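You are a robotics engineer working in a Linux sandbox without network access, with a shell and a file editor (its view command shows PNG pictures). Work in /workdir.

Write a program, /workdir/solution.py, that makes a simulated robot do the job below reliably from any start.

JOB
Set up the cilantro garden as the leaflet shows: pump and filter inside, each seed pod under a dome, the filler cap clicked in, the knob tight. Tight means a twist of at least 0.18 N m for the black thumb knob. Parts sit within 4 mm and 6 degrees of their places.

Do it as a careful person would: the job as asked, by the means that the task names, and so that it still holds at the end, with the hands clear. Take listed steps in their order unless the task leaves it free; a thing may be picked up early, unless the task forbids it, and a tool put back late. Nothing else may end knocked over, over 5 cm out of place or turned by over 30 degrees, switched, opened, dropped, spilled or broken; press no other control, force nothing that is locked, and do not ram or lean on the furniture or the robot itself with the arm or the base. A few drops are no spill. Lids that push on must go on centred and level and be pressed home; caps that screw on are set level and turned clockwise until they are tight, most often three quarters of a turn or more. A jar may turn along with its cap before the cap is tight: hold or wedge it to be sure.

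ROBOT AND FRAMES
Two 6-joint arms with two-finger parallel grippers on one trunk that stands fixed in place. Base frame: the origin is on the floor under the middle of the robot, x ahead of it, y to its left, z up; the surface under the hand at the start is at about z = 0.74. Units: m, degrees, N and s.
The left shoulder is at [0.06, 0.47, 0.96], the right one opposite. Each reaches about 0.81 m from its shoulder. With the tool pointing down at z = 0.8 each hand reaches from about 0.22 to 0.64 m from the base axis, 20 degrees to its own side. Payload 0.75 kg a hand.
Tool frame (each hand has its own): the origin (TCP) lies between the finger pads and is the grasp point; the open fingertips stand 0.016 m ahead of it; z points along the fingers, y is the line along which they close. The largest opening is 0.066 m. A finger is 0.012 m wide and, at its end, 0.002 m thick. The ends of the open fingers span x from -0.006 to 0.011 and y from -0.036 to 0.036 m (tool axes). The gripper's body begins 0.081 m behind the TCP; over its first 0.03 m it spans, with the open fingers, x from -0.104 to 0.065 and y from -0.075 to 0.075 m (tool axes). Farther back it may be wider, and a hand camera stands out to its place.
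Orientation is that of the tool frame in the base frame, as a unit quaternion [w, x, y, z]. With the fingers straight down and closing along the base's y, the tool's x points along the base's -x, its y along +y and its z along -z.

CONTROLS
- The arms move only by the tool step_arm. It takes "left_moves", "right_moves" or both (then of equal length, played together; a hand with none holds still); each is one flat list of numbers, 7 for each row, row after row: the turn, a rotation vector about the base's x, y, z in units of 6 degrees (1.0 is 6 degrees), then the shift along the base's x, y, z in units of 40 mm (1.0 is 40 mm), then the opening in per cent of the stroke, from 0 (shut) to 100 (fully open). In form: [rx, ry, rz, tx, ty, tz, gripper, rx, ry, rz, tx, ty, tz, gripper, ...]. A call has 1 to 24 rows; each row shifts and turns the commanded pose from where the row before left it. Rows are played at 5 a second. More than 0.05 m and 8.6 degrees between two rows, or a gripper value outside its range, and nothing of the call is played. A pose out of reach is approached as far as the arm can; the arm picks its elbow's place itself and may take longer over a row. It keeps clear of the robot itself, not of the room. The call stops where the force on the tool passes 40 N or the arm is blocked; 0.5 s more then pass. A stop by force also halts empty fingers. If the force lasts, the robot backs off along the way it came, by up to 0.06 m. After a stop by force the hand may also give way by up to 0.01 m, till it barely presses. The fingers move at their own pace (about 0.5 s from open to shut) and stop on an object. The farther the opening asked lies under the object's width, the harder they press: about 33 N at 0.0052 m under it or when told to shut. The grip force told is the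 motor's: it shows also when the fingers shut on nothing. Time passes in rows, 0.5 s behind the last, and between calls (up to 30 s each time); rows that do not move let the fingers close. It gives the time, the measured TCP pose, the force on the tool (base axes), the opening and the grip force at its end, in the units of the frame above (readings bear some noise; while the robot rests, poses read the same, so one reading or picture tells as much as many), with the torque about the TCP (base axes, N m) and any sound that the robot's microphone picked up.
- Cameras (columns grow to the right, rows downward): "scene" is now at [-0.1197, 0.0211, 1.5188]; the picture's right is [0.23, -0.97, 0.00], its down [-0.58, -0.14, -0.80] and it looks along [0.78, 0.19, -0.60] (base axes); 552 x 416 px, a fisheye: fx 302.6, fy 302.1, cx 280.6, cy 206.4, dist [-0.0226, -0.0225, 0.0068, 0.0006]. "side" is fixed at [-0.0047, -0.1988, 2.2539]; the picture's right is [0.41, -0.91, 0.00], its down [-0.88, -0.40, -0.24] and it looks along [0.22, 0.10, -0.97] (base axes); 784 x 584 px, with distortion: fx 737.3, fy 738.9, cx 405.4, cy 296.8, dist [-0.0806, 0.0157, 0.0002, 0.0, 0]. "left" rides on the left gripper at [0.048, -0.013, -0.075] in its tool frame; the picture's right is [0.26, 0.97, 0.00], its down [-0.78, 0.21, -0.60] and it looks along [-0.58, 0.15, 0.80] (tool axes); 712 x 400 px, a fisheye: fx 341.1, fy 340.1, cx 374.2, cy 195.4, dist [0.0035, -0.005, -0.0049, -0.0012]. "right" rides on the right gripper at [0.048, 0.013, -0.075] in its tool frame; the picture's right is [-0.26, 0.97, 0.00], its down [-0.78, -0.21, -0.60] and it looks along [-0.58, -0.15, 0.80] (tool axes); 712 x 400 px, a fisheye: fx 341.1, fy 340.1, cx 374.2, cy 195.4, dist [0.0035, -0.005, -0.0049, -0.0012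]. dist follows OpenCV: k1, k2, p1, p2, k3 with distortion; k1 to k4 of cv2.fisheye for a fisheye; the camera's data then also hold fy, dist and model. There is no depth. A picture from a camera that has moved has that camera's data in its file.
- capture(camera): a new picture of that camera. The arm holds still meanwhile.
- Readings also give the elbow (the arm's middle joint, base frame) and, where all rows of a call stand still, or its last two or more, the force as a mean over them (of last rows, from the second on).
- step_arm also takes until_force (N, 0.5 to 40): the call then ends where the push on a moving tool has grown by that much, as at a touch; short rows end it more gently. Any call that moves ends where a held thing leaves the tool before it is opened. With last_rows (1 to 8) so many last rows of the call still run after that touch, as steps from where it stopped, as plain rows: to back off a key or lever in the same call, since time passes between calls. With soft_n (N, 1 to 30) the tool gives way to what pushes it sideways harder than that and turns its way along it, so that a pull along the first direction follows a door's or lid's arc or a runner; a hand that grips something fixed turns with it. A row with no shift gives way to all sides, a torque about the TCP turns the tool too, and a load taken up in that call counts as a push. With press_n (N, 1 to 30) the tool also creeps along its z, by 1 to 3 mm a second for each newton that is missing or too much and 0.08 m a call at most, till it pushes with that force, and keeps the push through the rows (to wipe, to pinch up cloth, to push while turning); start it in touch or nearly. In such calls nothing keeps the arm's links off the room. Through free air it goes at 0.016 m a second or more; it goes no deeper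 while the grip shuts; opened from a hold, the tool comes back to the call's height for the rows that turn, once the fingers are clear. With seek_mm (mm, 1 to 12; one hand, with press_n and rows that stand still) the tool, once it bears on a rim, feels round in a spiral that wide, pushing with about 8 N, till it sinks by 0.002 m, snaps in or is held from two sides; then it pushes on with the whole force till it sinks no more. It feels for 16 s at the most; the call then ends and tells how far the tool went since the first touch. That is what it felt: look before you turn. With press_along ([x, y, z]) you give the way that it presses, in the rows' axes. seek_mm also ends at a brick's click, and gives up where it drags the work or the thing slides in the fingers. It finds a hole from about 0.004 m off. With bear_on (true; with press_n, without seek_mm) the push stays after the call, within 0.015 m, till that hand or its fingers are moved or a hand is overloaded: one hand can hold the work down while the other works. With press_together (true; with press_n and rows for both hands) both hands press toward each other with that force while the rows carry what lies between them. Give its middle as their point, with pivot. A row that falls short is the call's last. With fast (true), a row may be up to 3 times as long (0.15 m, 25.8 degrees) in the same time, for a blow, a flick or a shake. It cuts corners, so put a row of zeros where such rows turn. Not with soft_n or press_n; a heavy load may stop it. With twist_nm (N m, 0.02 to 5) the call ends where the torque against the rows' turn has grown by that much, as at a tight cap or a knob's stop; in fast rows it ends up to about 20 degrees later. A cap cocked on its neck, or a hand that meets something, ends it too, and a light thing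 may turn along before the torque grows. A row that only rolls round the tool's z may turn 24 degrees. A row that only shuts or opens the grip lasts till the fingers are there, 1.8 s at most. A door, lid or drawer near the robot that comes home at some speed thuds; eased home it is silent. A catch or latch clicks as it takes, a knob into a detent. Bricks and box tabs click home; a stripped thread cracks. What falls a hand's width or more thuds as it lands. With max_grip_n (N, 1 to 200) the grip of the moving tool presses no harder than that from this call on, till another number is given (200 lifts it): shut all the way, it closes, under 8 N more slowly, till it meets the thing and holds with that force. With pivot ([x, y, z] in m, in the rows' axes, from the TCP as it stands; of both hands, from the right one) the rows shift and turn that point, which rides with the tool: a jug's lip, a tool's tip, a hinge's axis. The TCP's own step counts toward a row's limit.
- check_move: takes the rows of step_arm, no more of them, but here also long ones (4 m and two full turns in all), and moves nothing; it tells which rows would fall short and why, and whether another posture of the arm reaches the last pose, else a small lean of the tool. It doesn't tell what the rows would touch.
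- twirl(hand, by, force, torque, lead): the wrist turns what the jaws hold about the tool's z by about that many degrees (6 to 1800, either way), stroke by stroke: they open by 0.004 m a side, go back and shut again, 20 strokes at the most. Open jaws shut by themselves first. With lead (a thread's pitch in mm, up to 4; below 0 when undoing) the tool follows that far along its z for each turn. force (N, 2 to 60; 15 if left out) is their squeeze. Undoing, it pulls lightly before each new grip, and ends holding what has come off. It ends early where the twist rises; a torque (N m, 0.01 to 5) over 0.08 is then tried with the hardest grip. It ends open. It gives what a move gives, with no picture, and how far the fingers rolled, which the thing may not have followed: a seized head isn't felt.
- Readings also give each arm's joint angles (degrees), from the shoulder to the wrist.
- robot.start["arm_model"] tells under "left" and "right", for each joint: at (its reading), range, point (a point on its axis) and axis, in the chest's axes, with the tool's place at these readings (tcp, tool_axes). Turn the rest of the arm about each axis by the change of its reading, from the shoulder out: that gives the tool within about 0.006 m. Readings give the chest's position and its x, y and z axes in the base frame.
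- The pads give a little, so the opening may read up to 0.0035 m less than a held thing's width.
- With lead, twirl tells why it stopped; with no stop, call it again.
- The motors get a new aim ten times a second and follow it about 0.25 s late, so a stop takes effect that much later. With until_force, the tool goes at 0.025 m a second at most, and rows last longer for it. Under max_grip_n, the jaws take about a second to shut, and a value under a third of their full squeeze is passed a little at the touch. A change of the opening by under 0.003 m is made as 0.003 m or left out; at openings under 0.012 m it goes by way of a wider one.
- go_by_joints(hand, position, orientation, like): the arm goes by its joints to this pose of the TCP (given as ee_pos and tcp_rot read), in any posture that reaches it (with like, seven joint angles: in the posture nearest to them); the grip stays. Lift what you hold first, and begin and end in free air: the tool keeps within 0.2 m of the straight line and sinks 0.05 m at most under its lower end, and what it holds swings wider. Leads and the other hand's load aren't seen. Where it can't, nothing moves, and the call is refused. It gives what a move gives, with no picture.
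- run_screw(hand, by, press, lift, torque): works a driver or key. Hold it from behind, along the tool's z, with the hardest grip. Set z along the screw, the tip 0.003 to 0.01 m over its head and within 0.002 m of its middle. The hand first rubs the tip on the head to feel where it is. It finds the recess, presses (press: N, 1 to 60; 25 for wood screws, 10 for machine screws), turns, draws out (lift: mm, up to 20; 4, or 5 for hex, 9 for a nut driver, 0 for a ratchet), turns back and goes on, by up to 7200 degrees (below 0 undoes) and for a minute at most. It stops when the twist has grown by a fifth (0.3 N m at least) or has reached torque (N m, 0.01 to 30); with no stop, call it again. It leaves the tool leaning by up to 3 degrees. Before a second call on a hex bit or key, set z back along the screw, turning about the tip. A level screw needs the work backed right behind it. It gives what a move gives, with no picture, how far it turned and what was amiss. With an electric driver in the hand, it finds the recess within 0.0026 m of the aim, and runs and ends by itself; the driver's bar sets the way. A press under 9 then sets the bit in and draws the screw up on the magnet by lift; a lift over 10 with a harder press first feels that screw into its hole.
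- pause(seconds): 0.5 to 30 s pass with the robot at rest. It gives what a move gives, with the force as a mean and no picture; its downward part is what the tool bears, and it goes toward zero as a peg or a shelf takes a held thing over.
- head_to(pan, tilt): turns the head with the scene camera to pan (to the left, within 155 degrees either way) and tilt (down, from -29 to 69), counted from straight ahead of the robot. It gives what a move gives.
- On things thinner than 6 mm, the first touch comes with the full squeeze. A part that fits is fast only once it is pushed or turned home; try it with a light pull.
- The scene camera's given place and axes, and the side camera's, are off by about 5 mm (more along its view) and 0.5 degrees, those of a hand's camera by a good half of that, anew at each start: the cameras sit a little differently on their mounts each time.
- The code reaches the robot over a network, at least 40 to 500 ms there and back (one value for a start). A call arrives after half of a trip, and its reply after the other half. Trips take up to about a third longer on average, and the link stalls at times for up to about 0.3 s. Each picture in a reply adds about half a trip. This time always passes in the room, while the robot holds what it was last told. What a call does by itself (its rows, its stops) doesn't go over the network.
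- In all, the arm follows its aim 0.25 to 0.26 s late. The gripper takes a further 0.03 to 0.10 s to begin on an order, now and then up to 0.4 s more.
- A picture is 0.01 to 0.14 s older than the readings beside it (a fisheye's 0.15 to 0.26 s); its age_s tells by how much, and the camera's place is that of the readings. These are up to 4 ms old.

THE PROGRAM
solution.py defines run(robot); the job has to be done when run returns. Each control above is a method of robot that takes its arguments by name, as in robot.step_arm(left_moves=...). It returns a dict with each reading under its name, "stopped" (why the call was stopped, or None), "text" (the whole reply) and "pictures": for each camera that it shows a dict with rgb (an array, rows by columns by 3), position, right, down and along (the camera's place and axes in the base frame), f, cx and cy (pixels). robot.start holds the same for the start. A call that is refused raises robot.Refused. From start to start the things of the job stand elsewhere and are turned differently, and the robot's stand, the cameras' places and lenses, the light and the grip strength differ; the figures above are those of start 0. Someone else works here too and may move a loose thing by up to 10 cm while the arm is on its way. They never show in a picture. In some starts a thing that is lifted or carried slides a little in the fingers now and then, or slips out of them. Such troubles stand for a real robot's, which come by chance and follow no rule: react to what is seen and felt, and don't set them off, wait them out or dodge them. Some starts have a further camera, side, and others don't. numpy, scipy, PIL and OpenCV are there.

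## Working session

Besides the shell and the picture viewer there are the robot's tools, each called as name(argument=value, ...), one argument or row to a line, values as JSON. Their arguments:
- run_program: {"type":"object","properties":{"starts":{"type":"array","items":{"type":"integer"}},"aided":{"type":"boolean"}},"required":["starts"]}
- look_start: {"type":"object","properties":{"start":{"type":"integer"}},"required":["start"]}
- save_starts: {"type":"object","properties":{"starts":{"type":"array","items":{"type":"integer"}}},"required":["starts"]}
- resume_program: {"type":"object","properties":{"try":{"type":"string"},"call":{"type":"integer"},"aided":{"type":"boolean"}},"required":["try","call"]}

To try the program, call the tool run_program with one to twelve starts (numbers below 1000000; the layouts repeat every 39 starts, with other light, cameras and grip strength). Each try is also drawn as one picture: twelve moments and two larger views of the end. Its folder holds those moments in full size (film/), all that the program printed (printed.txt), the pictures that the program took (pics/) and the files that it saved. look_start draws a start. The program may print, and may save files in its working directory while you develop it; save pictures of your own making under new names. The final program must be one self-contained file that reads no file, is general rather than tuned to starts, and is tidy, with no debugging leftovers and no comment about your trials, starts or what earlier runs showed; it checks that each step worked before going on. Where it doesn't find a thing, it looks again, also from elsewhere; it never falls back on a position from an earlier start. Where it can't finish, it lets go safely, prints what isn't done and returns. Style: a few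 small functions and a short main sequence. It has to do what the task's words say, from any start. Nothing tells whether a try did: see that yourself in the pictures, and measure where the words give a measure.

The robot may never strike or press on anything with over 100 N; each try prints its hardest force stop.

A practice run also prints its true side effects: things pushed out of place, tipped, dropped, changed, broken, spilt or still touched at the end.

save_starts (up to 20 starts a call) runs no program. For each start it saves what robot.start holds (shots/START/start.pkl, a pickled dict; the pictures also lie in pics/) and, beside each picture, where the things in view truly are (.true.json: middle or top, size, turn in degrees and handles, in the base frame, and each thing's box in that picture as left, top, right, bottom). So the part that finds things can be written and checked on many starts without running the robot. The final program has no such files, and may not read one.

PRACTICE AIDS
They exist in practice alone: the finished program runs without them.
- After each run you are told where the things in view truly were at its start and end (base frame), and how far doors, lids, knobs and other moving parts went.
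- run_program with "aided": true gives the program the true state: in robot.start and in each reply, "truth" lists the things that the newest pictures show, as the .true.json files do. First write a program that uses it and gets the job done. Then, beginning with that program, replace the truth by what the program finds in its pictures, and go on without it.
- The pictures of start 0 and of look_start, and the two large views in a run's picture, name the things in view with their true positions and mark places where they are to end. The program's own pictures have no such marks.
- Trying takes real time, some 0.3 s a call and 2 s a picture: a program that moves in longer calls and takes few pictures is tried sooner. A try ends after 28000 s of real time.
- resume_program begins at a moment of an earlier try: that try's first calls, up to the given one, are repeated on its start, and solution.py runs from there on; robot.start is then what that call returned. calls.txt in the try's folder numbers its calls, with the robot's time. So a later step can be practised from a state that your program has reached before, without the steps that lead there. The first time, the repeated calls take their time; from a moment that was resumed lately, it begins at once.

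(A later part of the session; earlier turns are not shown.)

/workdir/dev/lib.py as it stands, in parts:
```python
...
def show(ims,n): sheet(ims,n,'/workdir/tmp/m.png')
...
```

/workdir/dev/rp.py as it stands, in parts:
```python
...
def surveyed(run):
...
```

run_program(
  starts=[66,67,68,69,70,71,72,73,74,75,76,77],
)

```text
start 66: the program ran to its end; ended at 1180 s after 671 calls; force stops 0; side effects: none; picture: runs/042_start66/film.png
truly, at the start (base frame, m): garden tank middle [0.502, -0.031, 0.78], turned -86.0 degrees; water pump middle [0.406, 0.465, 0.762], turned -118.0 degrees; blue filter middle [0.314, 0.182, 0.759], turned 160.0 degrees; green deck middle [0.321, -0.029, 0.755], turned -98.0 degrees; net basket middle [0.366, -0.41, 0.762], turned -24.0 degrees; cilantro seed pod middle [0.349, -0.306, 0.764], turned -64.0 degrees; clear dome middle [0.611, -0.289, 0.759], turned -178.0 degrees; net basket middle [0.54, -0.425, 0.762], turned -164.0 degrees; cilantro seed pod middle [0.617, -0.222, 0.764], turned 105.0 degrees; clear dome middle [0.425, -0.575, 0.759], turned 105.0 degrees; net basket middle [0.44, -0.314, 0.762], turned -125.0 degrees; cilantro seed pod middle [0.525, -0.269, 0.764], turned -86.0 degrees; clear dome middle [0.287, -0.373, 0.759], turned -167.0 degrees; net basket middle [0.461, -0.418, 0.762], turned 73.0 degrees; cilantro seed pod middle [0.34, -0.245, 0.764], turned 50.0 degrees; clear dome middle [0.271, -0.253, 0.759], turned 171.0 degrees
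truly, at the end (base frame, m): garden tank middle [0.304, 0.025, 0.78], turned -91.0 degrees; water pump middle [0.289, 0.037, 0.774], turned -91.0 degrees; blue filter middle [0.288, 0.001, 0.771], turned 89.0 degrees; green deck middle [0.304, 0.025, 0.821], turned -91.0 degrees; net basket middle [0.315, 0.141, 0.802], turned -120.0 degrees; cilantro seed pod middle [0.31, -0.035, 0.808], turned -41.0 degrees; clear dome middle [0.313, 0.086, 0.833], turned -135.0 degrees; net basket middle [0.313, 0.085, 0.802], turned 99.0 degrees; cilantro seed pod middle [0.313, 0.085, 0.808], turned 125.0 degrees; clear dome middle [0.308, -0.092, 0.833], turned 178.0 degrees; net basket middle [0.31, -0.036, 0.802], turned -84.0 degrees; cilantro seed pod middle [0.315, 0.14, 0.808], turned 23.0 degrees; clear dome middle [0.311, -0.036, 0.833], turned -129.0 degrees; net basket middle [0.309, -0.092, 0.802], turned 109.0 degrees; cilantro seed pod middle [0.309, -0.092, 0.808], turned 54.0 degrees; clear dome middle [0.315, 0.14, 0.833], turned 117.0 degrees
The garden is set up.

start 67: the program ran to its end; ended at 1636 s after 905 calls; force stops 0; side effects: none; picture: runs/042_start67/film.png
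truly, at the start (base frame, m): garden tank middle [0.56, 0.022, 0.78], turned 156.0 degrees; water pump middle [0.313, 0.182, 0.762], turned 1.0 degrees; blue filter middle [0.587, 0.301, 0.759], turned 92.0 degrees; green deck middle [0.286, -0.02, 0.755], turned -83.0 degrees; net basket middle [0.578, -0.178, 0.762], turned 155.0 degrees; cilantro seed pod middle [0.512, -0.247, 0.764], turned 123.0 degrees; clear dome middle [0.245, -0.448, 0.759], turned -173.0 degrees; net basket middle [0.486, -0.147, 0.762], turned -100.0 degrees; cilantro seed pod middle [0.336, -0.383, 0.764], turned -158.0 degrees; clear dome middle [0.393, -0.495, 0.759], turned -60.0 degrees; net basket middle [0.598, -0.479, 0.762], turned -67.0 degrees; cilantro seed pod middle [0.445, -0.347, 0.764], turned -22.0 degrees; clear dome middle [0.498, -0.526, 0.759], turned -78.0 degrees; net basket middle [0.417, -0.215, 0.762], turned -176.0 degrees; cilantro seed pod middle [0.544, -0.353, 0.764], turned 117.0 degrees; clear dome middle [0.348, -0.301, 0.759], turned -43.0 degrees
truly, at the end (base frame, m): garden tank middle [0.313, 0.032, 0.78], turned -92.0 degrees; water pump middle [0.298, 0.045, 0.774], turned -92.0 degrees; blue filter middle [0.297, 0.009, 0.771], turned 88.0 degrees; green deck middle [0.313, 0.033, 0.821], turned -92.0 degrees; net basket middle [0.323, 0.092, 0.802], turned -173.0 degrees; cilantro seed pod middle [0.318, -0.027, 0.808], turned 150.0 degrees; clear dome middle [0.447, -0.087, 0.759], turned -101.0 degrees; net basket middle [0.326, 0.149, 0.802], turned -114.0 degrees; cilantro seed pod middle [0.324, 0.092, 0.808], turned 75.0 degrees; clear dome middle [0.325, 0.149, 0.833], turned 101.0 degrees; net basket middle [0.318, -0.027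, 0.802], turned -5.0 degrees; cilantro seed pod middle [0.326, 0.149, 0.808], turned 177.0 degrees; clear dome middle [0.316, -0.085, 0.833], turned -6.0 degrees; net basket middle [0.316, -0.084, 0.802], turned -159.0 degrees; cilantro seed pod middle [0.316, -0.084, 0.808], turned 149.0 degrees; clear dome middle [0.319, -0.026, 0.833], turned -13.0 degrees
Trouble: the deck does not sit right
Trouble: the pod lies askew in the fingers
Trouble: the pod is not seen in its place
Trouble: the dome slipped out of the fingers
Trouble: the dome had to be tipped over
Trouble: the dome had to be tipped over
Trouble: the dome had to be tipped over
Trouble: the dome had to be tipped over
Trouble: the dome had to be tipped over
Trouble: the dome had to be tipped over
Stopped: the dome had to be tipped over
Not done: dome, gauge, cap, post, lamp, knob, tightening the knob

start 68: the program ran to its end; ended at 1313 s after 724 calls; force stops 0; side effects: none; picture: runs/042_start68/film.png
truly, at the start (base frame, m): garden tank middle [0.474, 0.016, 0.78], turned -92.0 degrees; water pump middle [0.351, 0.489, 0.762], turned 81.0 degrees; blue filter middle [0.589, 0.404, 0.759], turned 24.0 degrees; green deck middle [0.299, 0.023, 0.755], turned -92.0 degrees; net basket middle [0.542, -0.338, 0.762], turned -60.0 degrees; cilantro seed pod middle [0.415, -0.23, 0.764], turned 2.0 degrees; clear dome middle [0.395, -0.327, 0.759], turned 150.0 degrees; net basket middle [0.525, -0.51, 0.762], turned 113.0 degrees; cilantro seed pod middle [0.519, -0.442, 0.764], turned 5.0 degrees; clear dome middle [0.601, -0.179, 0.759], turned 8.0 degrees; net basket middle [0.626, -0.381, 0.762], turned -20.0 degrees; cilantro seed pod middle [0.538, -0.215,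 0.764], turned 120.0 degrees; clear dome middle [0.282, -0.181, 0.759], turned 129.0 degrees; net basket middle [0.475, -0.223, 0.762], turned -25.0 degrees; cilantro seed pod middle [0.357, -0.191, 0.764], turned -25.0 degrees; clear dome middle [0.306, -0.386, 0.759], turned -173.0 degrees
truly, at the end (base frame, m): garden tank middle [0.287, 0.038, 0.78], turned -86.0 degrees; water pump middle [0.271, 0.049, 0.774], turned 94.0 degrees; blue filter middle [0.273, 0.013, 0.771], turned -87.0 degrees; green deck middle [0.286, 0.038, 0.821], turned -86.0 degrees; net basket middle [0.302, -0.078, 0.802], turned -26.0 degrees; cilantro seed pod middle [0.298, -0.023, 0.808], turned 32.0 degrees; clear dome middle [0.301, -0.079, 0.833], turned -165.0 degrees; net basket middle [0.298, -0.022, 0.802], turned -168.0 degrees; cilantro seed pod middle [0.301, -0.079, 0.808], turned 60.0 degrees; clear dome middle [0.291, 0.097, 0.833], turned 51.0 degrees; net basket middle [0.29, 0.097, 0.802], turned 16.0 degrees; cilantro seed pod middle [0.291, 0.097, 0.808], turned -161.0 degrees; clear dome middle [0.286, 0.154, 0.833], turned -172.0 degrees; net basket middle [0.287, 0.153, 0.802], turned 98.0 degrees; cilantro seed pod middle [0.198, 0.117, 0.751], turned 15.0 degrees; clear dome middle [0.297, -0.023, 0.833], turned -130.0 degrees
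Trouble: the deck is not where it was
The garden is set up.

start 69: the program ran to its end; ended at 1447 s after 681 calls; force stops 0; side effects: none; picture: runs/042_start69/film.png
truly, at the start (base frame, m): garden tank middle [0.616, 0.132, 0.78], turned 142.0 degrees; water pump middle [0.371, 0.286, 0.762], turned -124.0 degrees; blue filter middle [0.321, 0.449, 0.759], turned 91.0 degrees; green deck middle [0.367, 0.084, 0.755], turned -92.0 degrees; net basket middle [0.449, -0.217, 0.762], turned 128.0 degrees; cilantro seed pod middle [0.521, -0.044, 0.764], turned 76.0 degrees; clear dome middle [0.566, -0.141, 0.759], turned -160.0 degrees; net basket middle [0.431, -0.411, 0.762], turned 153.0 degrees; cilantro seed pod middle [0.601, -0.428, 0.764], turned 147.0 degrees; clear dome middle [0.549, -0.304, 0.759], turned 79.0 degrees; net basket middle [0.466, -0.059, 0.762], turned -95.0 degrees; cilantro seed pod middle [0.664, -0.136, 0.764], turned 145.0 degrees; clear dome middle [0.672, -0.219, 0.759], turned 171.0 degrees; net basket middle [0.306, -0.164, 0.762], turned -64.0 degrees; cilantro seed pod middle [0.445, -0.309, 0.764], turned 150.0 degrees; clear dome middle [0.647, -0.067, 0.759], turned 38.0 degrees
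truly, at the end (base frame, m): garden tank middle [0.306, 0.037, 0.78], turned -88.0 degrees; water pump middle [0.29, 0.049, 0.774], turned -87.0 degrees; blue filter middle [0.291, 0.012, 0.771], turned 92.0 degrees; green deck middle [0.305, 0.037, 0.821], turned -88.0 degrees; net basket middle [0.31, 0.153, 0.802], turned 131.0 degrees; cilantro seed pod middle [0.315, -0.023, 0.808], turned 79.0 degrees; clear dome middle [0.311, 0.153, 0.833], turned -98.0 degrees; net basket middle [0.316, -0.079, 0.802], turned -167.0 degrees; cilantro seed pod middle [0.31, 0.153, 0.808], turned -109.0 degrees; clear dome middle [0.316, -0.08, 0.833], turned 110.0 degrees; net basket middle [0.311, 0.098, 0.802], turned -76.0 degrees; cilantro seed pod middle [0.311, 0.097, 0.808], turned 161.0 degrees; clear dome middle [0.315, -0.024, 0.833], turned -100.0 degrees; net basket middle [0.315, -0.023, 0.802], turned -74.0 degrees; cilantro seed pod middle [0.316, -0.079, 0.808], turned 177.0 degrees; clear dome middle [0.31, 0.098, 0.833], turned 111.0 degrees
The garden is set up.

start 70: the program ran to its end; ended at 1080 s after 518 calls; force stops 0; side effects: none; picture: runs/042_start70/film.png
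truly, at the start (base frame, m): garden tank middle [0.545, -0.041, 0.78], turned -75.0 degrees; water pump middle [0.367, 0.175, 0.762], turned -172.0 degrees; blue filter middle [0.432, 0.188, 0.759], turned 6.0 degrees; green deck middle [0.333, -0.086, 0.755], turned -84.0 degrees; net basket middle [0.636, -0.247, 0.762], turned 57.0 degrees; cilantro seed pod middle [0.421, -0.523, 0.764], turned -95.0 degrees; clear dome middle [0.337, -0.394, 0.759], turned 91.0 degrees; net basket middle [0.658, -0.373, 0.762], turned 54.0 degrees; cilantro seed pod middle [0.665, -0.494, 0.764], turned 17.0 degrees; clear dome middle [0.501, -0.601, 0.759], turned -129.0 degrees; net basket middle [0.45, -0.325, 0.762], turned -107.0 degrees; cilantro seed pod middle [0.32, -0.476, 0.764], turned -45.0 degrees; clear dome middle [0.459, -0.413, 0.759], turned -97.0 degrees; net basket middle [0.55, -0.392, 0.762], turned -90.0 degrees; cilantro seed pod middle [0.51, -0.303, 0.764], turned 13.0 degrees; clear dome middle [0.364, -0.312, 0.759], turned -16.0 degrees
truly, at the end (base frame, m): garden tank middle [0.304, 0.024, 0.78], turned -91.0 degrees; water pump middle [0.289, 0.037, 0.774], turned 89.0 degrees; blue filter middle [0.289, 0.0, 0.771], turned -91.0 degrees; green deck middle [0.304, 0.025, 0.821], turned -91.0 degrees; net basket middle [0.313, 0.084, 0.802], turned 117.0 degrees; cilantro seed pod middle [0.31, -0.091, 0.808], turned -33.0 degrees; clear dome middle [0.337, -0.394, 0.759], turned 91.0 degrees; net basket middle [0.311, -0.036, 0.802], turned 110.0 degrees; cilantro seed pod middle [0.665, -0.494, 0.764], turned 17.0 degrees; clear dome middle [0.501, -0.601, 0.759], turned -129.0 degrees; net basket middle [0.311, -0.091, 0.802],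 turned -77.0 degrees; cilantro seed pod middle [0.313, 0.142, 0.808], turned -129.0 degrees; clear dome middle [0.459, -0.413, 0.759], turned -97.0 degrees; net basket middle [0.313, 0.142, 0.802], turned 75.0 degrees; cilantro seed pod middle [0.51, -0.303, 0.764], turned 13.0 degrees; clear dome middle [0.364, -0.312, 0.759], turned -16.0 degrees
Trouble: the pod is not seen in its place
Trouble: the fingers missed the pod
Trouble: the pod is not where it was
Trouble: the pod is not where it was
Trouble: the pod is not where it was
Trouble: the pod is not where it was
Trouble: the pod is not where it was
Stopped: the pod is not where it was
Not done: pod, pod, pod, dome, dome, dome, dome, gauge, cap, post, lamp, knob, tightening the knob

start 71: the program ran to its end; ended at 1418 s after 800 calls; force stops 0; side effects: none; picture: runs/042_start71/film.png
truly, at the start (base frame, m): garden tank middle [0.461, -0.032, 0.78], turned 88.0 degrees; water pump middle [0.604, 0.035, 0.762], turned -45.0 degrees; blue filter middle [0.328, 0.218, 0.759], turned 62.0 degrees; green deck middle [0.278, 0.031, 0.755], turned -90.0 degrees; net basket middle [0.633, -0.462, 0.762], turned -90.0 degrees; cilantro seed pod middle [0.26, -0.277, 0.764], turned 143.0 degrees; clear dome middle [0.628, -0.077, 0.759], turned -53.0 degrees; net basket middle [0.474, -0.287, 0.762], turned -5.0 degrees; cilantro seed pod middle [0.545, -0.28, 0.764], turned -84.0 degrees; clear dome middle [0.384, -0.25, 0.759], turned 99.0 degrees; net basket middle [0.482, -0.424, 0.762], turned 2.0 degrees; cilantro seed pod middle [0.34, -0.411, 0.764], turned -173.0 degrees; clear dome middle [0.558, -0.351, 0.759], turned -8.0 degrees; net basket middle [0.473, -0.497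, 0.762], turned 21.0 degrees; cilantro seed pod middle [0.562, -0.177, 0.764], turned 75.0 degrees; clear dome middle [0.34, -0.49, 0.759], turned 163.0 degrees
truly, at the end (base frame, m): garden tank middle [0.309, 0.031, 0.78], turned 92.0 degrees; water pump middle [0.324, 0.02, 0.774], turned -88.0 degrees; blue filter middle [0.322, 0.056, 0.771], turned -88.0 degrees; green deck middle [0.309, 0.032, 0.821], turned 92.0 degrees; net basket middle [0.302, -0.029, 0.802], turned -44.0 degrees; cilantro seed pod middle [0.298, 0.091, 0.808], turned 57.0 degrees; clear dome middle [0.301, -0.029, 0.833], turned 27.0 degrees; net basket middle [0.305, -0.085, 0.802], turned 32.0 degrees; cilantro seed pod middle [0.304, -0.085, 0.808], turned -52.0 degrees; clear dome middle [0.305, -0.086, 0.833], turned 134.0 degrees; net basket middle [0.296, 0.148, 0.802], turned -141.0 degrees; cilantro seed pod middle [0.296, 0.148, 0.808], turned 98.0 degrees; clear dome middle [0.296, 0.148, 0.833], turned -3.0 degrees; net basket middle [0.298, 0.091, 0.802], turned -141.0 degrees; cilantro seed pod middle [0.302, -0.03, 0.808], turned 92.0 degrees; clear dome middle [0.298, 0.092, 0.833], turned 119.0 degrees
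Trouble: the fingers missed the basket
Trouble: the tank is not where it was
Trouble: the post slipped out of the fingers
The garden is set up.

start 72: the program ran to its end; ended at 1140 s after 618 calls; force stops 0; side effects: none; picture: runs/042_start72/film.png
truly, at the start (base frame, m): garden tank middle [0.463, 0.032, 0.78], turned -88.0 degrees; water pump middle [0.339, 0.357, 0.762], turned -52.0 degrees; blue filter middle [0.396, 0.521, 0.759], turned 149.0 degrees; green deck middle [0.28, 0.064, 0.755], turned -88.0 degrees; net basket middle [0.58, -0.108, 0.762], turned -50.0 degrees; cilantro seed pod middle [0.502, -0.296, 0.764], turned -56.0 degrees; clear dome middle [0.624, -0.366, 0.759], turned -9.0 degrees; net basket middle [0.616, 0.176, 0.762], turned 177.0 degrees; cilantro seed pod middle [0.594, 0.12, 0.764], turned -74.0 degrees; clear dome middle [0.432, -0.372, 0.759], turned 93.0 degrees; net basket middle [0.52, -0.2, 0.762], turned -122.0 degrees; cilantro seed pod middle [0.377, -0.175, 0.764], turned 5.0 degrees; clear dome middle [0.272, -0.335, 0.759], turned -33.0 degrees; net basket middle [0.353, -0.416, 0.762], turned 74.0 degrees; cilantro seed pod middle [0.536, -0.393, 0.764], turned 56.0 degrees; clear dome middle [0.287, -0.179, 0.759], turned 155.0 degrees
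truly, at the end (base frame, m): garden tank middle [0.309, 0.032, 0.78], turned -87.0 degrees; water pump middle [0.293, 0.043, 0.774], turned -87.0 degrees; blue filter middle [0.295, 0.007, 0.771], turned 93.0 degrees; green deck middle [0.309, 0.032, 0.821], turned -87.0 degrees; net basket middle [0.314, 0.092, 0.802], turned -17.0 degrees; cilantro seed pod middle [0.32, -0.028, 0.808], turned -22.0 degrees; clear dome middle [0.311, 0.148, 0.833], turned 10.0 degrees; net basket middle [0.312, 0.148, 0.802], turned 134.0 degrees; cilantro seed pod middle [0.312, 0.148, 0.808], turned -102.0 degrees; clear dome middle [0.322, -0.084, 0.833], turned 134.0 degrees; net basket middle [0.32, -0.028, 0.802], turned -85.0 degrees; cilantro seed pod middle [0.314, 0.092, 0.808], turned -80.0 degrees; clear dome middle [0.313, 0.091, 0.833], turned -121.0 degrees; net basket middle [0.323, -0.084, 0.802], turned 110.0 degrees; cilantro seed pod middle [0.323, -0.085, 0.808], turned 90.0 degrees; clear dome middle [0.32, -0.027, 0.833], turned 174.0 degrees
The garden is set up.

start 73: the program ran to its end; ended at 1376 s after 749 calls; force stops 4, the hardest at 46 N; side effects: none; picture: runs/042_start73/film.png
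truly, at the start (base frame, m): garden tank middle [0.448, -0.025, 0.78], turned -92.0 degrees; water pump middle [0.578, 0.0, 0.762], turned -1.0 degrees; blue filter middle [0.366, 0.423, 0.759], turned 90.0 degrees; green deck middle [0.298, -0.029, 0.755], turned -85.0 degrees; net basket middle [0.432, -0.286, 0.762], turned -136.0 degrees; cilantro seed pod middle [0.646, -0.412, 0.764], turned -24.0 degrees; clear dome middle [0.292, -0.253, 0.759], turned -81.0 degrees; net basket middle [0.582, -0.199, 0.762], turned 124.0 degrees; cilantro seed pod middle [0.599, -0.358, 0.764], turned -77.0 degrees; clear dome middle [0.494, -0.367, 0.759], turned -148.0 degrees; net basket middle [0.622, -0.122, 0.762], turned 40.0 degrees; cilantro seed pod middle [0.426, -0.406, 0.764], turned -126.0 degrees; clear dome middle [0.279, -0.456, 0.759], turned 81.0 degrees; net basket middle [0.392, -0.467, 0.762], turned -80.0 degrees; cilantro seed pod middle [0.431, -0.219, 0.764], turned 90.0 degrees; clear dome middle [0.265, -0.349, 0.759], turned 149.0 degrees
truly, at the end (base frame, m): garden tank middle [0.307, 0.029, 0.78], turned -88.0 degrees; water pump middle [0.291, 0.041, 0.774], turned 92.0 degrees; blue filter middle [0.292, 0.005, 0.771], turned 92.0 degrees; green deck middle [0.306, 0.03, 0.821], turned -88.0 degrees; net basket middle [0.309, 0.146, 0.802], turned 122.0 degrees; cilantro seed pod middle [0.311, 0.089, 0.808], turned 20.0 degrees; clear dome middle [0.309, 0.145, 0.833], turned -127.0 degrees; net basket middle [0.316, -0.03, 0.802], turned 153.0 degrees; cilantro seed pod middle [0.31, 0.146, 0.808], turned -2.0 degrees; clear dome middle [0.316, -0.086, 0.833], turned -102.0 degrees; net basket middle [0.311, 0.089, 0.802],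 turned 68.0 degrees; cilantro seed pod middle [0.317, -0.086, 0.808], turned -95.0 degrees; clear dome middle [0.311, 0.089, 0.833], turned 6.0 degrees; net basket middle [0.317, -0.086, 0.802], turned -46.0 degrees; cilantro seed pod middle [0.315, -0.03, 0.808], turned 103.0 degrees; clear dome middle [0.315, -0.031, 0.833], turned -164.0 degrees
Trouble: the pump is not where it was
The garden is set up.

start 74: the program ran to its end; ended at 1350 s after 771 calls; force stops 0; side effects: none; picture: runs/042_start74/film.png
truly, at the start (base frame, m): garden tank middle [0.459, -0.033, 0.78], turned -98.0 degrees; water pump middle [0.301, 0.239, 0.762], turned -15.0 degrees; blue filter middle [0.52, 0.277, 0.759], turned 83.0 degrees; green deck middle [0.267, -0.028, 0.755], turned -90.0 degrees; net basket middle [0.496, -0.292, 0.762], turned -93.0 degrees; cilantro seed pod middle [0.474, -0.514, 0.764], turned 9.0 degrees; clear dome middle [0.448, -0.391, 0.759], turned 36.0 degrees; net basket middle [0.568, -0.372, 0.762], turned 153.0 degrees; cilantro seed pod middle [0.584, -0.111, 0.764], turned 36.0 degrees; clear dome middle [0.545, -0.499, 0.759], turned -85.0 degrees; net basket middle [0.613, -0.275, 0.762], turned 115.0 degrees; cilantro seed pod middle [0.626, -0.418, 0.764], turned 108.0 degrees; clear dome middle [0.337, -0.276, 0.759], turned 118.0 degrees; net basket middle [0.605, -0.204, 0.762], turned 120.0 degrees; cilantro seed pod middle [0.374, -0.489, 0.764], turned 129.0 degrees; clear dome middle [0.257, -0.429, 0.759], turned 147.0 degrees
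truly, at the end (base frame, m): garden tank middle [0.304, 0.032, 0.78], turned -89.0 degrees; water pump middle [0.289, 0.044, 0.774], turned -89.0 degrees; blue filter middle [0.29, 0.008, 0.771], turned -89.0 degrees; green deck middle [0.304, 0.032, 0.821], turned -89.0 degrees; net basket middle [0.315, -0.084, 0.802], turned -77.0 degrees; cilantro seed pod middle [0.31, 0.148, 0.808], turned -164.0 degrees; clear dome middle [0.309, 0.149, 0.833], turned 42.0 degrees; net basket middle [0.31, 0.148, 0.802], turned -108.0 degrees; cilantro seed pod middle [0.311, 0.091, 0.808], turned 40.0 degrees; clear dome middle [0.316, -0.084, 0.833], turned -23.0 degrees; net basket middle [0.323, 0.001, 0.831], turned -178.0 degrees; cilantro seed pod middle [0.434, -0.042, 0.751], turned -112.0 degrees; clear dome middle [0.309, -0.032, 0.836], turned 139.0 degrees; net basket middle [0.311, 0.092, 0.802], turned 136.0 degrees; cilantro seed pod middle [0.314, -0.084, 0.808], turned 177.0 degrees; clear dome middle [0.31, 0.091, 0.833], turned 71.0 degrees
Trouble: the pod is not seen in its place
Trouble: the lamp had to be drawn nearer
The garden is set up.

start 75: the program ran to its end; ended at 1350 s after 787 calls; force stops 0; side effects: none; picture: runs/042_start75/film.png
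truly, at the start (base frame, m): garden tank middle [0.527, -0.02, 0.78], turned -90.0 degrees; water pump middle [0.317, 0.19, 0.762], turned -93.0 degrees; blue filter middle [0.458, 0.46, 0.759], turned 95.0 degrees; green deck middle [0.346, -0.028, 0.755], turned 87.0 degrees; net basket middle [0.659, -0.222, 0.762], turned 5.0 degrees; cilantro seed pod middle [0.469, -0.318, 0.764], turned -80.0 degrees; clear dome middle [0.662, 0.039, 0.759], turned 174.0 degrees; net basket middle [0.549, -0.235, 0.762], turned 26.0 degrees; cilantro seed pod middle [0.482, -0.373, 0.764], turned 139.0 degrees; clear dome middle [0.62, -0.359, 0.759], turned -1.0 degrees; net basket middle [0.321, -0.245, 0.762], turned -132.0 degrees; cilantro seed pod middle [0.657, -0.161, 0.764], turned -140.0 degrees; clear dome middle [0.621, -0.503, 0.759], turned -46.0 degrees; net basket middle [0.539, -0.316, 0.762], turned -173.0 degrees; cilantro seed pod middle [0.412, -0.252, 0.764], turned -131.0 degrees; clear dome middle [0.533, -0.44, 0.759], turned 9.0 degrees
truly, at the end (base frame, m): garden tank middle [0.312, 0.03, 0.78], turned -83.0 degrees; water pump middle [0.296, 0.041, 0.774], turned -83.0 degrees; blue filter middle [0.3, 0.005, 0.771], turned -83.0 degrees; green deck middle [0.313, 0.03, 0.821], turned -83.0 degrees; net basket middle [0.312, 0.091, 0.802], turned 53.0 degrees; cilantro seed pod middle [0.306, 0.146, 0.808], turned 117.0 degrees; clear dome middle [0.312, 0.092, 0.833], turned 104.0 degrees; net basket middle [0.307, 0.146, 0.802], turned 135.0 degrees; cilantro seed pod middle [0.335, -0.085, 0.808], turned 171.0 degrees; clear dome middle [0.327, -0.03, 0.833], turned 55.0 degrees; net basket middle [0.334, -0.085, 0.802], turned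 -128.0 degrees; cilantro seed pod middle [0.312, 0.091, 0.808], turned -92.0 degrees; clear dome middle [0.306, 0.147, 0.833], turned -24.0 degrees; net basket middle [0.328, -0.029, 0.802], turned -129.0 degrees; cilantro seed pod middle [0.327, -0.03, 0.808], turned -112.0 degrees; clear dome middle [0.334, -0.085, 0.833], turned 60.0 degrees
Trouble: the deck slipped out of the fingers
The garden is set up.

start 76: the program ran to its end; ended at 66 s after 48 calls; force stops 0; side effects: none; picture: runs/042_start76/film.png
truly, at the start (base frame, m): garden tank middle [0.516, -0.072, 0.78], turned -92.0 degrees; water pump middle [0.701, 0.105, 0.762], turned -101.0 degrees; blue filter middle [0.469, 0.111, 0.759], turned 99.0 degrees; green deck middle [0.348, -0.043, 0.755], turned -104.0 degrees; net basket middle [0.58, -0.337, 0.762], turned 63.0 degrees; cilantro seed pod middle [0.333, -0.254, 0.764], turned 137.0 degrees; clear dome middle [0.701, -0.113, 0.759], turned -74.0 degrees; net basket middle [0.682, -0.206, 0.762], turned 32.0 degrees; cilantro seed pod middle [0.616, -0.241, 0.764], turned 155.0 degrees; clear dome middle [0.535, -0.425, 0.759], turned -171.0 degrees; net basket middle [0.422, -0.423, 0.762], turned -2.0 degrees; cilantro seed pod middle [0.399, -0.363, 0.764], turned -8.0 degrees; clear dome middle [0.426, -0.497, 0.759], turned -76.0 degrees; net basket middle [0.623, -0.432, 0.762], turned 33.0 degrees; cilantro seed pod middle [0.524, -0.561, 0.764], turned 143.0 degrees; clear dome middle [0.31, -0.371, 0.759], turned -27.0 degrees
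truly, at the end (base frame, m): garden tank middle [0.516, -0.072, 0.78], turned -92.0 degrees; water pump middle [0.701, 0.105, 0.762], turned -101.0 degrees; blue filter middle [0.469, 0.111, 0.759], turned 99.0 degrees; green deck middle [0.348, -0.043, 0.755], turned -104.0 degrees; net basket middle [0.58, -0.337, 0.762], turned 63.0 degrees; cilantro seed pod middle [0.333, -0.254, 0.764], turned 137.0 degrees; clear dome middle [0.701, -0.113, 0.759], turned -74.0 degrees; net basket middle [0.682, -0.206, 0.762], turned 32.0 degrees; cilantro seed pod middle [0.616, -0.241, 0.764], turned 155.0 degrees; clear dome middle [0.535, -0.425, 0.759], turned -171.0 degrees; net basket middle [0.422, -0.423, 0.762], turned -2.0 degrees; cilantro seed pod middle [0.399, -0.363, 0.764], turned -8.0 degrees; clear dome middle [0.426, -0.497, 0.759], turned -76.0 degrees; net basket middle [0.623, -0.432, 0.762], turned 33.0 degrees; cilantro seed pod middle [0.524, -0.561, 0.764], turned 143.0 degrees; clear dome middle [0.31, -0.371, 0.759], turned -27.0 degrees
Stopped: OpenCV(4.12.0) :-1: error: (-5:Bad argument) in function 'filter2D'
> Overload resolution failed:
>  - src is not a numpy array, neither a scalar
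>  - Expected Ptr<cv::UMat> for argument 'src'

Not done: pump, filter, deck, basket, basket, basket, basket, pod, pod, pod, pod, dome, dome, dome, dome, gauge, cap, post, lamp, knob, tightening the knob

start 77: the program ran to its end; ended at 1339 s after 802 calls; force stops 0; side effects: none; picture: runs/042_start77/film.png
truly, at the start (base frame, m): garden tank middle [0.477, -0.096, 0.78], turned -92.0 degrees; water pump middle [0.25, 0.111, 0.762], turned 178.0 degrees; blue filter middle [0.359, 0.175, 0.759], turned 23.0 degrees; green deck middle [0.302, -0.082, 0.755], turned -82.0 degrees; net basket middle [0.59, 0.033, 0.762], turned 133.0 degrees; cilantro seed pod middle [0.34, -0.269, 0.764], turned 179.0 degrees; clear dome middle [0.354, -0.552, 0.759], turned 84.0 degrees; net basket middle [0.636, -0.337, 0.762], turned 45.0 degrees; cilantro seed pod middle [0.29, -0.345, 0.764], turned -39.0 degrees; clear dome middle [0.441, -0.422, 0.759], turned -13.0 degrees; net basket middle [0.533, -0.428, 0.762], turned 10.0 degrees; cilantro seed pod middle [0.679, -0.127, 0.764], turned 37.0 degrees; clear dome middle [0.562, -0.546, 0.759], turned 50.0 degrees; net basket middle [0.556, -0.327, 0.762], turned -41.0 degrees; cilantro seed pod middle [0.418, -0.573, 0.764], turned -130.0 degrees; clear dome middle [0.399, -0.316, 0.759], turned 18.0 degrees
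truly, at the end (base frame, m): garden tank middle [0.313, 0.027, 0.78], turned -91.0 degrees; water pump middle [0.298, 0.04, 0.774], turned -91.0 degrees; blue filter middle [0.298, 0.003, 0.771], turned -91.0 degrees; green deck middle [0.313, 0.026, 0.822], turned -90.0 degrees; net basket middle [0.322, 0.087, 0.803], turned 73.0 degrees; cilantro seed pod middle [0.321, 0.143, 0.808], turned 35.0 degrees; clear dome middle [0.323, 0.087, 0.834], turned -125.0 degrees; net basket middle [0.32, -0.033, 0.803], turned 71.0 degrees; cilantro seed pod middle [0.32, -0.033, 0.81], turned -23.0 degrees; clear dome middle [0.32, 0.142, 0.833], turned -10.0 degrees; net basket middle [0.32, -0.09, 0.804], turned 59.0 degrees; cilantro seed pod middle [0.323, 0.087, 0.809], turned 103.0 degrees; clear dome middle [0.319, -0.09, 0.835], turned 108.0 degrees; net basket middle [0.321, 0.142, 0.802], turned 96.0 degrees; cilantro seed pod middle [0.32, -0.09, 0.81], turned -51.0 degrees; clear dome middle [0.319, -0.032, 0.834], turned 62.0 degrees
Trouble: the pump slipped out of the fingers
The garden is set up.
```

```bash
cd /workdir/dev; . ~/.env; cat sheet.py; for s in 67 68 70 74; do echo == $s; ls ../runs/042_start$s/pics/*.png | sed 's/.*\///;s/.png//;s/_right/r/;s/_left/l/;s/_scene/s/' | tr '\n' ' '; echo; done; head -c 600 ../runs/042_start68/calls.txt
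```

```text
from lib import *
run=sys.argv[1];ims=[]
for n in sys.argv[2:]:
    f=glob.glob(f'/workdir/runs/{run}/pics/{int(n):03d}_*.png')[0];im=bright(cv2.imread(f)[...,::-1])
    ims.append(label(cv2.resize(im,(534,300),interpolation=cv2.INTER_AREA),f.split('/')[-1]))
show(ims,3)
== 67
000l 000r 000s 000_side 005s 008l 012l 015l 019l 022l 026l 029l 034r 038r 041r 045r 048r 052r 055r 061r 071r 080r 085l 095l 103l 106l 123s 126l 142s 145r 158s 161l 169l 182l 186l 195l 207l 211l 221l 235l 239l 242l 245s 248l 258l 272l 277r 287r 296r 299r 308r 317r 320r 332r 340r 345r 354r 365r 369r 379r 388r 391r 399r 406r 414r 422r 430r 438r 440s 443r 450r 453r 456r 459r 463r 466r 469r 472r 481r 491r 498r 509r 512r 515r 519s 522l 525l 529l 533l 537l 541l 544l 553l 563l 567r 576r 584r 588r 598r 607r 610r 619r 630r 634r 647r 658r 661r 669r 682r 685r 693s 696r 699r 702r 705r 709l 712l 717l 722r 726r 729r 733r 742r 749r 751s 754r 757r 760r 763r 766r 769r 773r 783r 790r 792s 795r 798r 801r 804r 807r 810r 813r 824r 834r 836s 839r 842r 845r 848r 851r 854r 858r 868r 877r 879s 882r 885r 888r 891r 894r 897r 900r 911r 919r 921s 924r 927r 930r 933r 936r 939r 942r 954r 962r 
== 68
000l 000r 000s 000_side 005s 008l 012l 015l 019l 023l 026l 030l 035r 039r 042r 046r 050r 053r 057r 063l 073l 081l 086r 098r 106r 111l 124s 127l 139s 142l 151l 162l 166l 176l 189l 192l 201l 215l 220r 230r 238r 241r 251r 263r 266r 276r 288r 292r 304r 313r 317r 325r 335r 338r 347r 356r 359r 368r 380r 383r 391r 402r 406r 415r 427r 430r 440r 447r 449s 452r 459r 463l 466l 471l 476r 485r 494r 504r 507r 516r 527r 530r 539r 551r 555l 566l 574l 586l 589l 600l 610l 613l 622l 634l 639l 651l 655l 667l 671l 679l 682l 763l 
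== 70
000l 000r 000s 000_side 005s 008l 012l 015l 019l 023l 026l 030l 035r 039r 042r 046r 049r 053r 057r 063r 075r 084r 089l 099l 107l 110l 120l 129l 133r 148s 151l 164s 167l 178s 181l 189l 202l 205l 215l 225l 229l 240l 252l 257r 265r 274r 277r 286r 297r 301r 309r 318r 321r 328r 340r 343r 351r 361r 364r 373r 381r 384r 387r 391s 394l 397l 401l 406l 409l 413l 417l 427s 430l 433l 437l 442l 445l 449l 454l 456s 459l 462l 466l 470l 473l 478l 482l 484s 487l 490l 494l 498l 501l 506l 511r 513s 516l 519l 523l 527l 530l 535l 539l 541s 544l 547l 551l 555l 558l 562l 567l 
== 74
000l 000r 000s 000_side 005s 008l 012l 015l 019l 022l 026l 030l 035r 039r 042r 046r 049r 053r 056r 062r 074r 082r 087l 097l 106l 111r 124s 127r 139s 142l 155s 158l 168l 179l 184l 195l 207l 210l 221l 234l 239r 247r 257r 260r 271r 281r 284r 296r 307r 310r 319r 331r 335r 344r 353r 356r 369r 380r 383r 392r 404r 407r 410r 415s 418r 421r 424r 427r 437r 445r 449r 458r 468r 471r 480r 491r 494r 505r 515r 518r 526r 539r 543l 551l 562l 565l 575l 585l 589l 597l 610l 614l 620s 623l 626l 630l 633l 636l 639l 643l 651l 660l 663l 671l 675l 686l 689l 700l 703l 719l 723l 732l 735l 809l 
1 2.9 s step_arm
2 5.3 s step_arm
3 6.7 s head_to
4 6.9 s capture
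5 8.9 s step_arm
6 10.2 s pause
7 10.4 s capture
8 12.3 s step_arm
9 13.5 s pause
10 13.7 s capture
11 15.7 s step_arm
12 16.9 s pause
13 17.1 s capture
14 18.9 s step_arm
15 20.1 s pause
16 20.3 s capture
17 22.8 s step_arm
18 24.0 s pause
19 24.2 s capture
20 27.2 s step_arm
21 28.4 s pause
22 28.6 s capture
23 31.3 s step_arm
24 32.5 s pause
25 32.7 s capture
26 36.7 s step_arm
27 38.6 s step_arm
28 39.9 s pause
29 40.1 s capture
30 41.9 s step_arm
31 43.1 s pause
32 43.3 s capture
33 45.4 s step_arm
34 46.6 s pause
35 46.8 s
```

```bash
cd /workdir/dev; . ~/.env; OMP_NUM_THREADS=1 python rp.py 042_start76 2>&1 | tail -20
```

```text
12 deck<342 -43 740 y-104 l0> tank<511 -72 740 y-92 l0> lamp<749 306 740 y-64 l0> post<512 321 747 y-15 l90> gauge<380 207 740 y-0 l0> cap<375 148 740 y0 l0> filter<463 112 740 y99 l0> pump<696 107 740 y79 l0> knob<276 192 740 y-0 l0> basket<678 -206 740 y-1 l0> dome<697 -112 740 y0 l0> block<389 301 740 y0 l0>
[-0.1  0.1  0.1  0.3  2.1  0.2 -0.   0.2  0.3 -0.2  0.2  0.   1.2  1.4  1. ]
[-0.3  0.2 -0.4  1.1  1.5 -1.4  0.6  0.5  0.2 -0.1 -0.1 -0.   0.2 -1.1  1.1]
```

```bash
cd /workdir/dev; . ~/.env; ls ../runs/042_start76/pics/*.png | sed 's/.*\///' | tr '\n' ' '; python sheet.py 042_start76 5 8 12 15 35 39 42 46 49 2>&1 | tail -1
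```

```text
000_left.png 000_right.png 000_scene.png 000_side.png 005_scene.png 008_left.png 012_left.png 015_left.png 019_left.png 023_left.png 026_left.png 030_left.png 035_right.png 039_right.png 042_right.png 046_right.png 050_right.png 053_right.png 057_right.png IndexError: list index out of range
```

```bash
cd /workdir/dev; . ~/.env; python sheet.py 042_start76 5 8 12 35 39 42 46 50 53 2>&1 | tail -1
```

```text
(no output)
```

View /workdir/tmp/m.png

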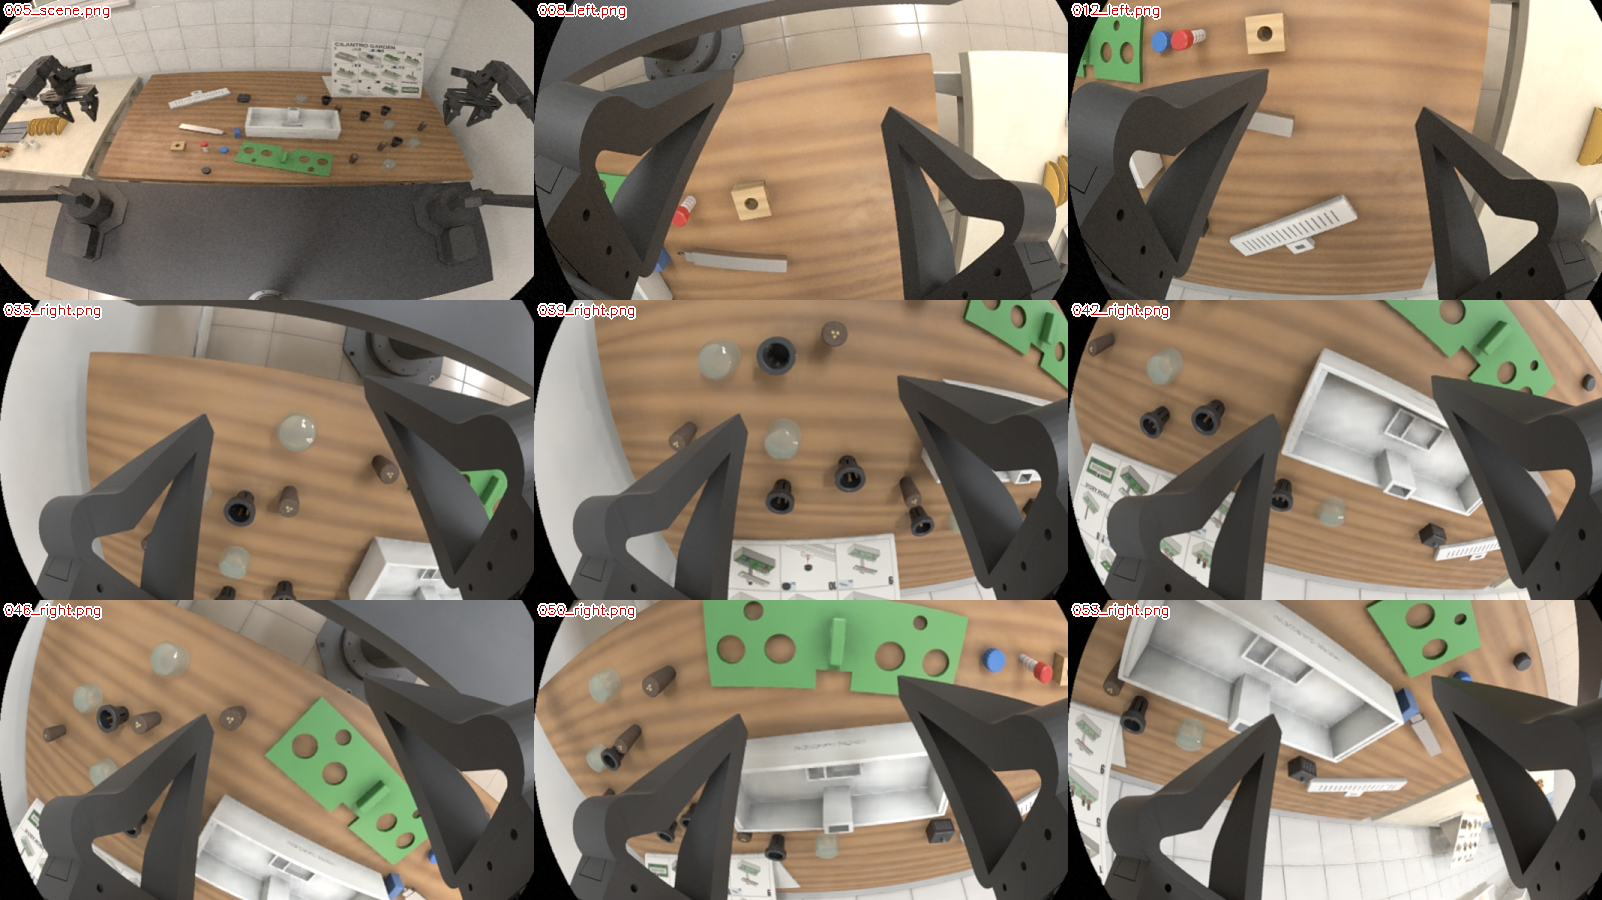

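```bash
cd /workdir/dev; . ~/.env; cat > t43.py <<'E'
from rp import *
w=surveyed(sys.argv[1])
ims=[np.dstack([np.uint8(m>0)*255]*3)[::-1,::-1].repeat(2,0).repeat(2,1) for m in (w.bare,w.wood,w.table)]
show(ims,2)
E
python t43.py 042_start76
```

```text
(no output)
```

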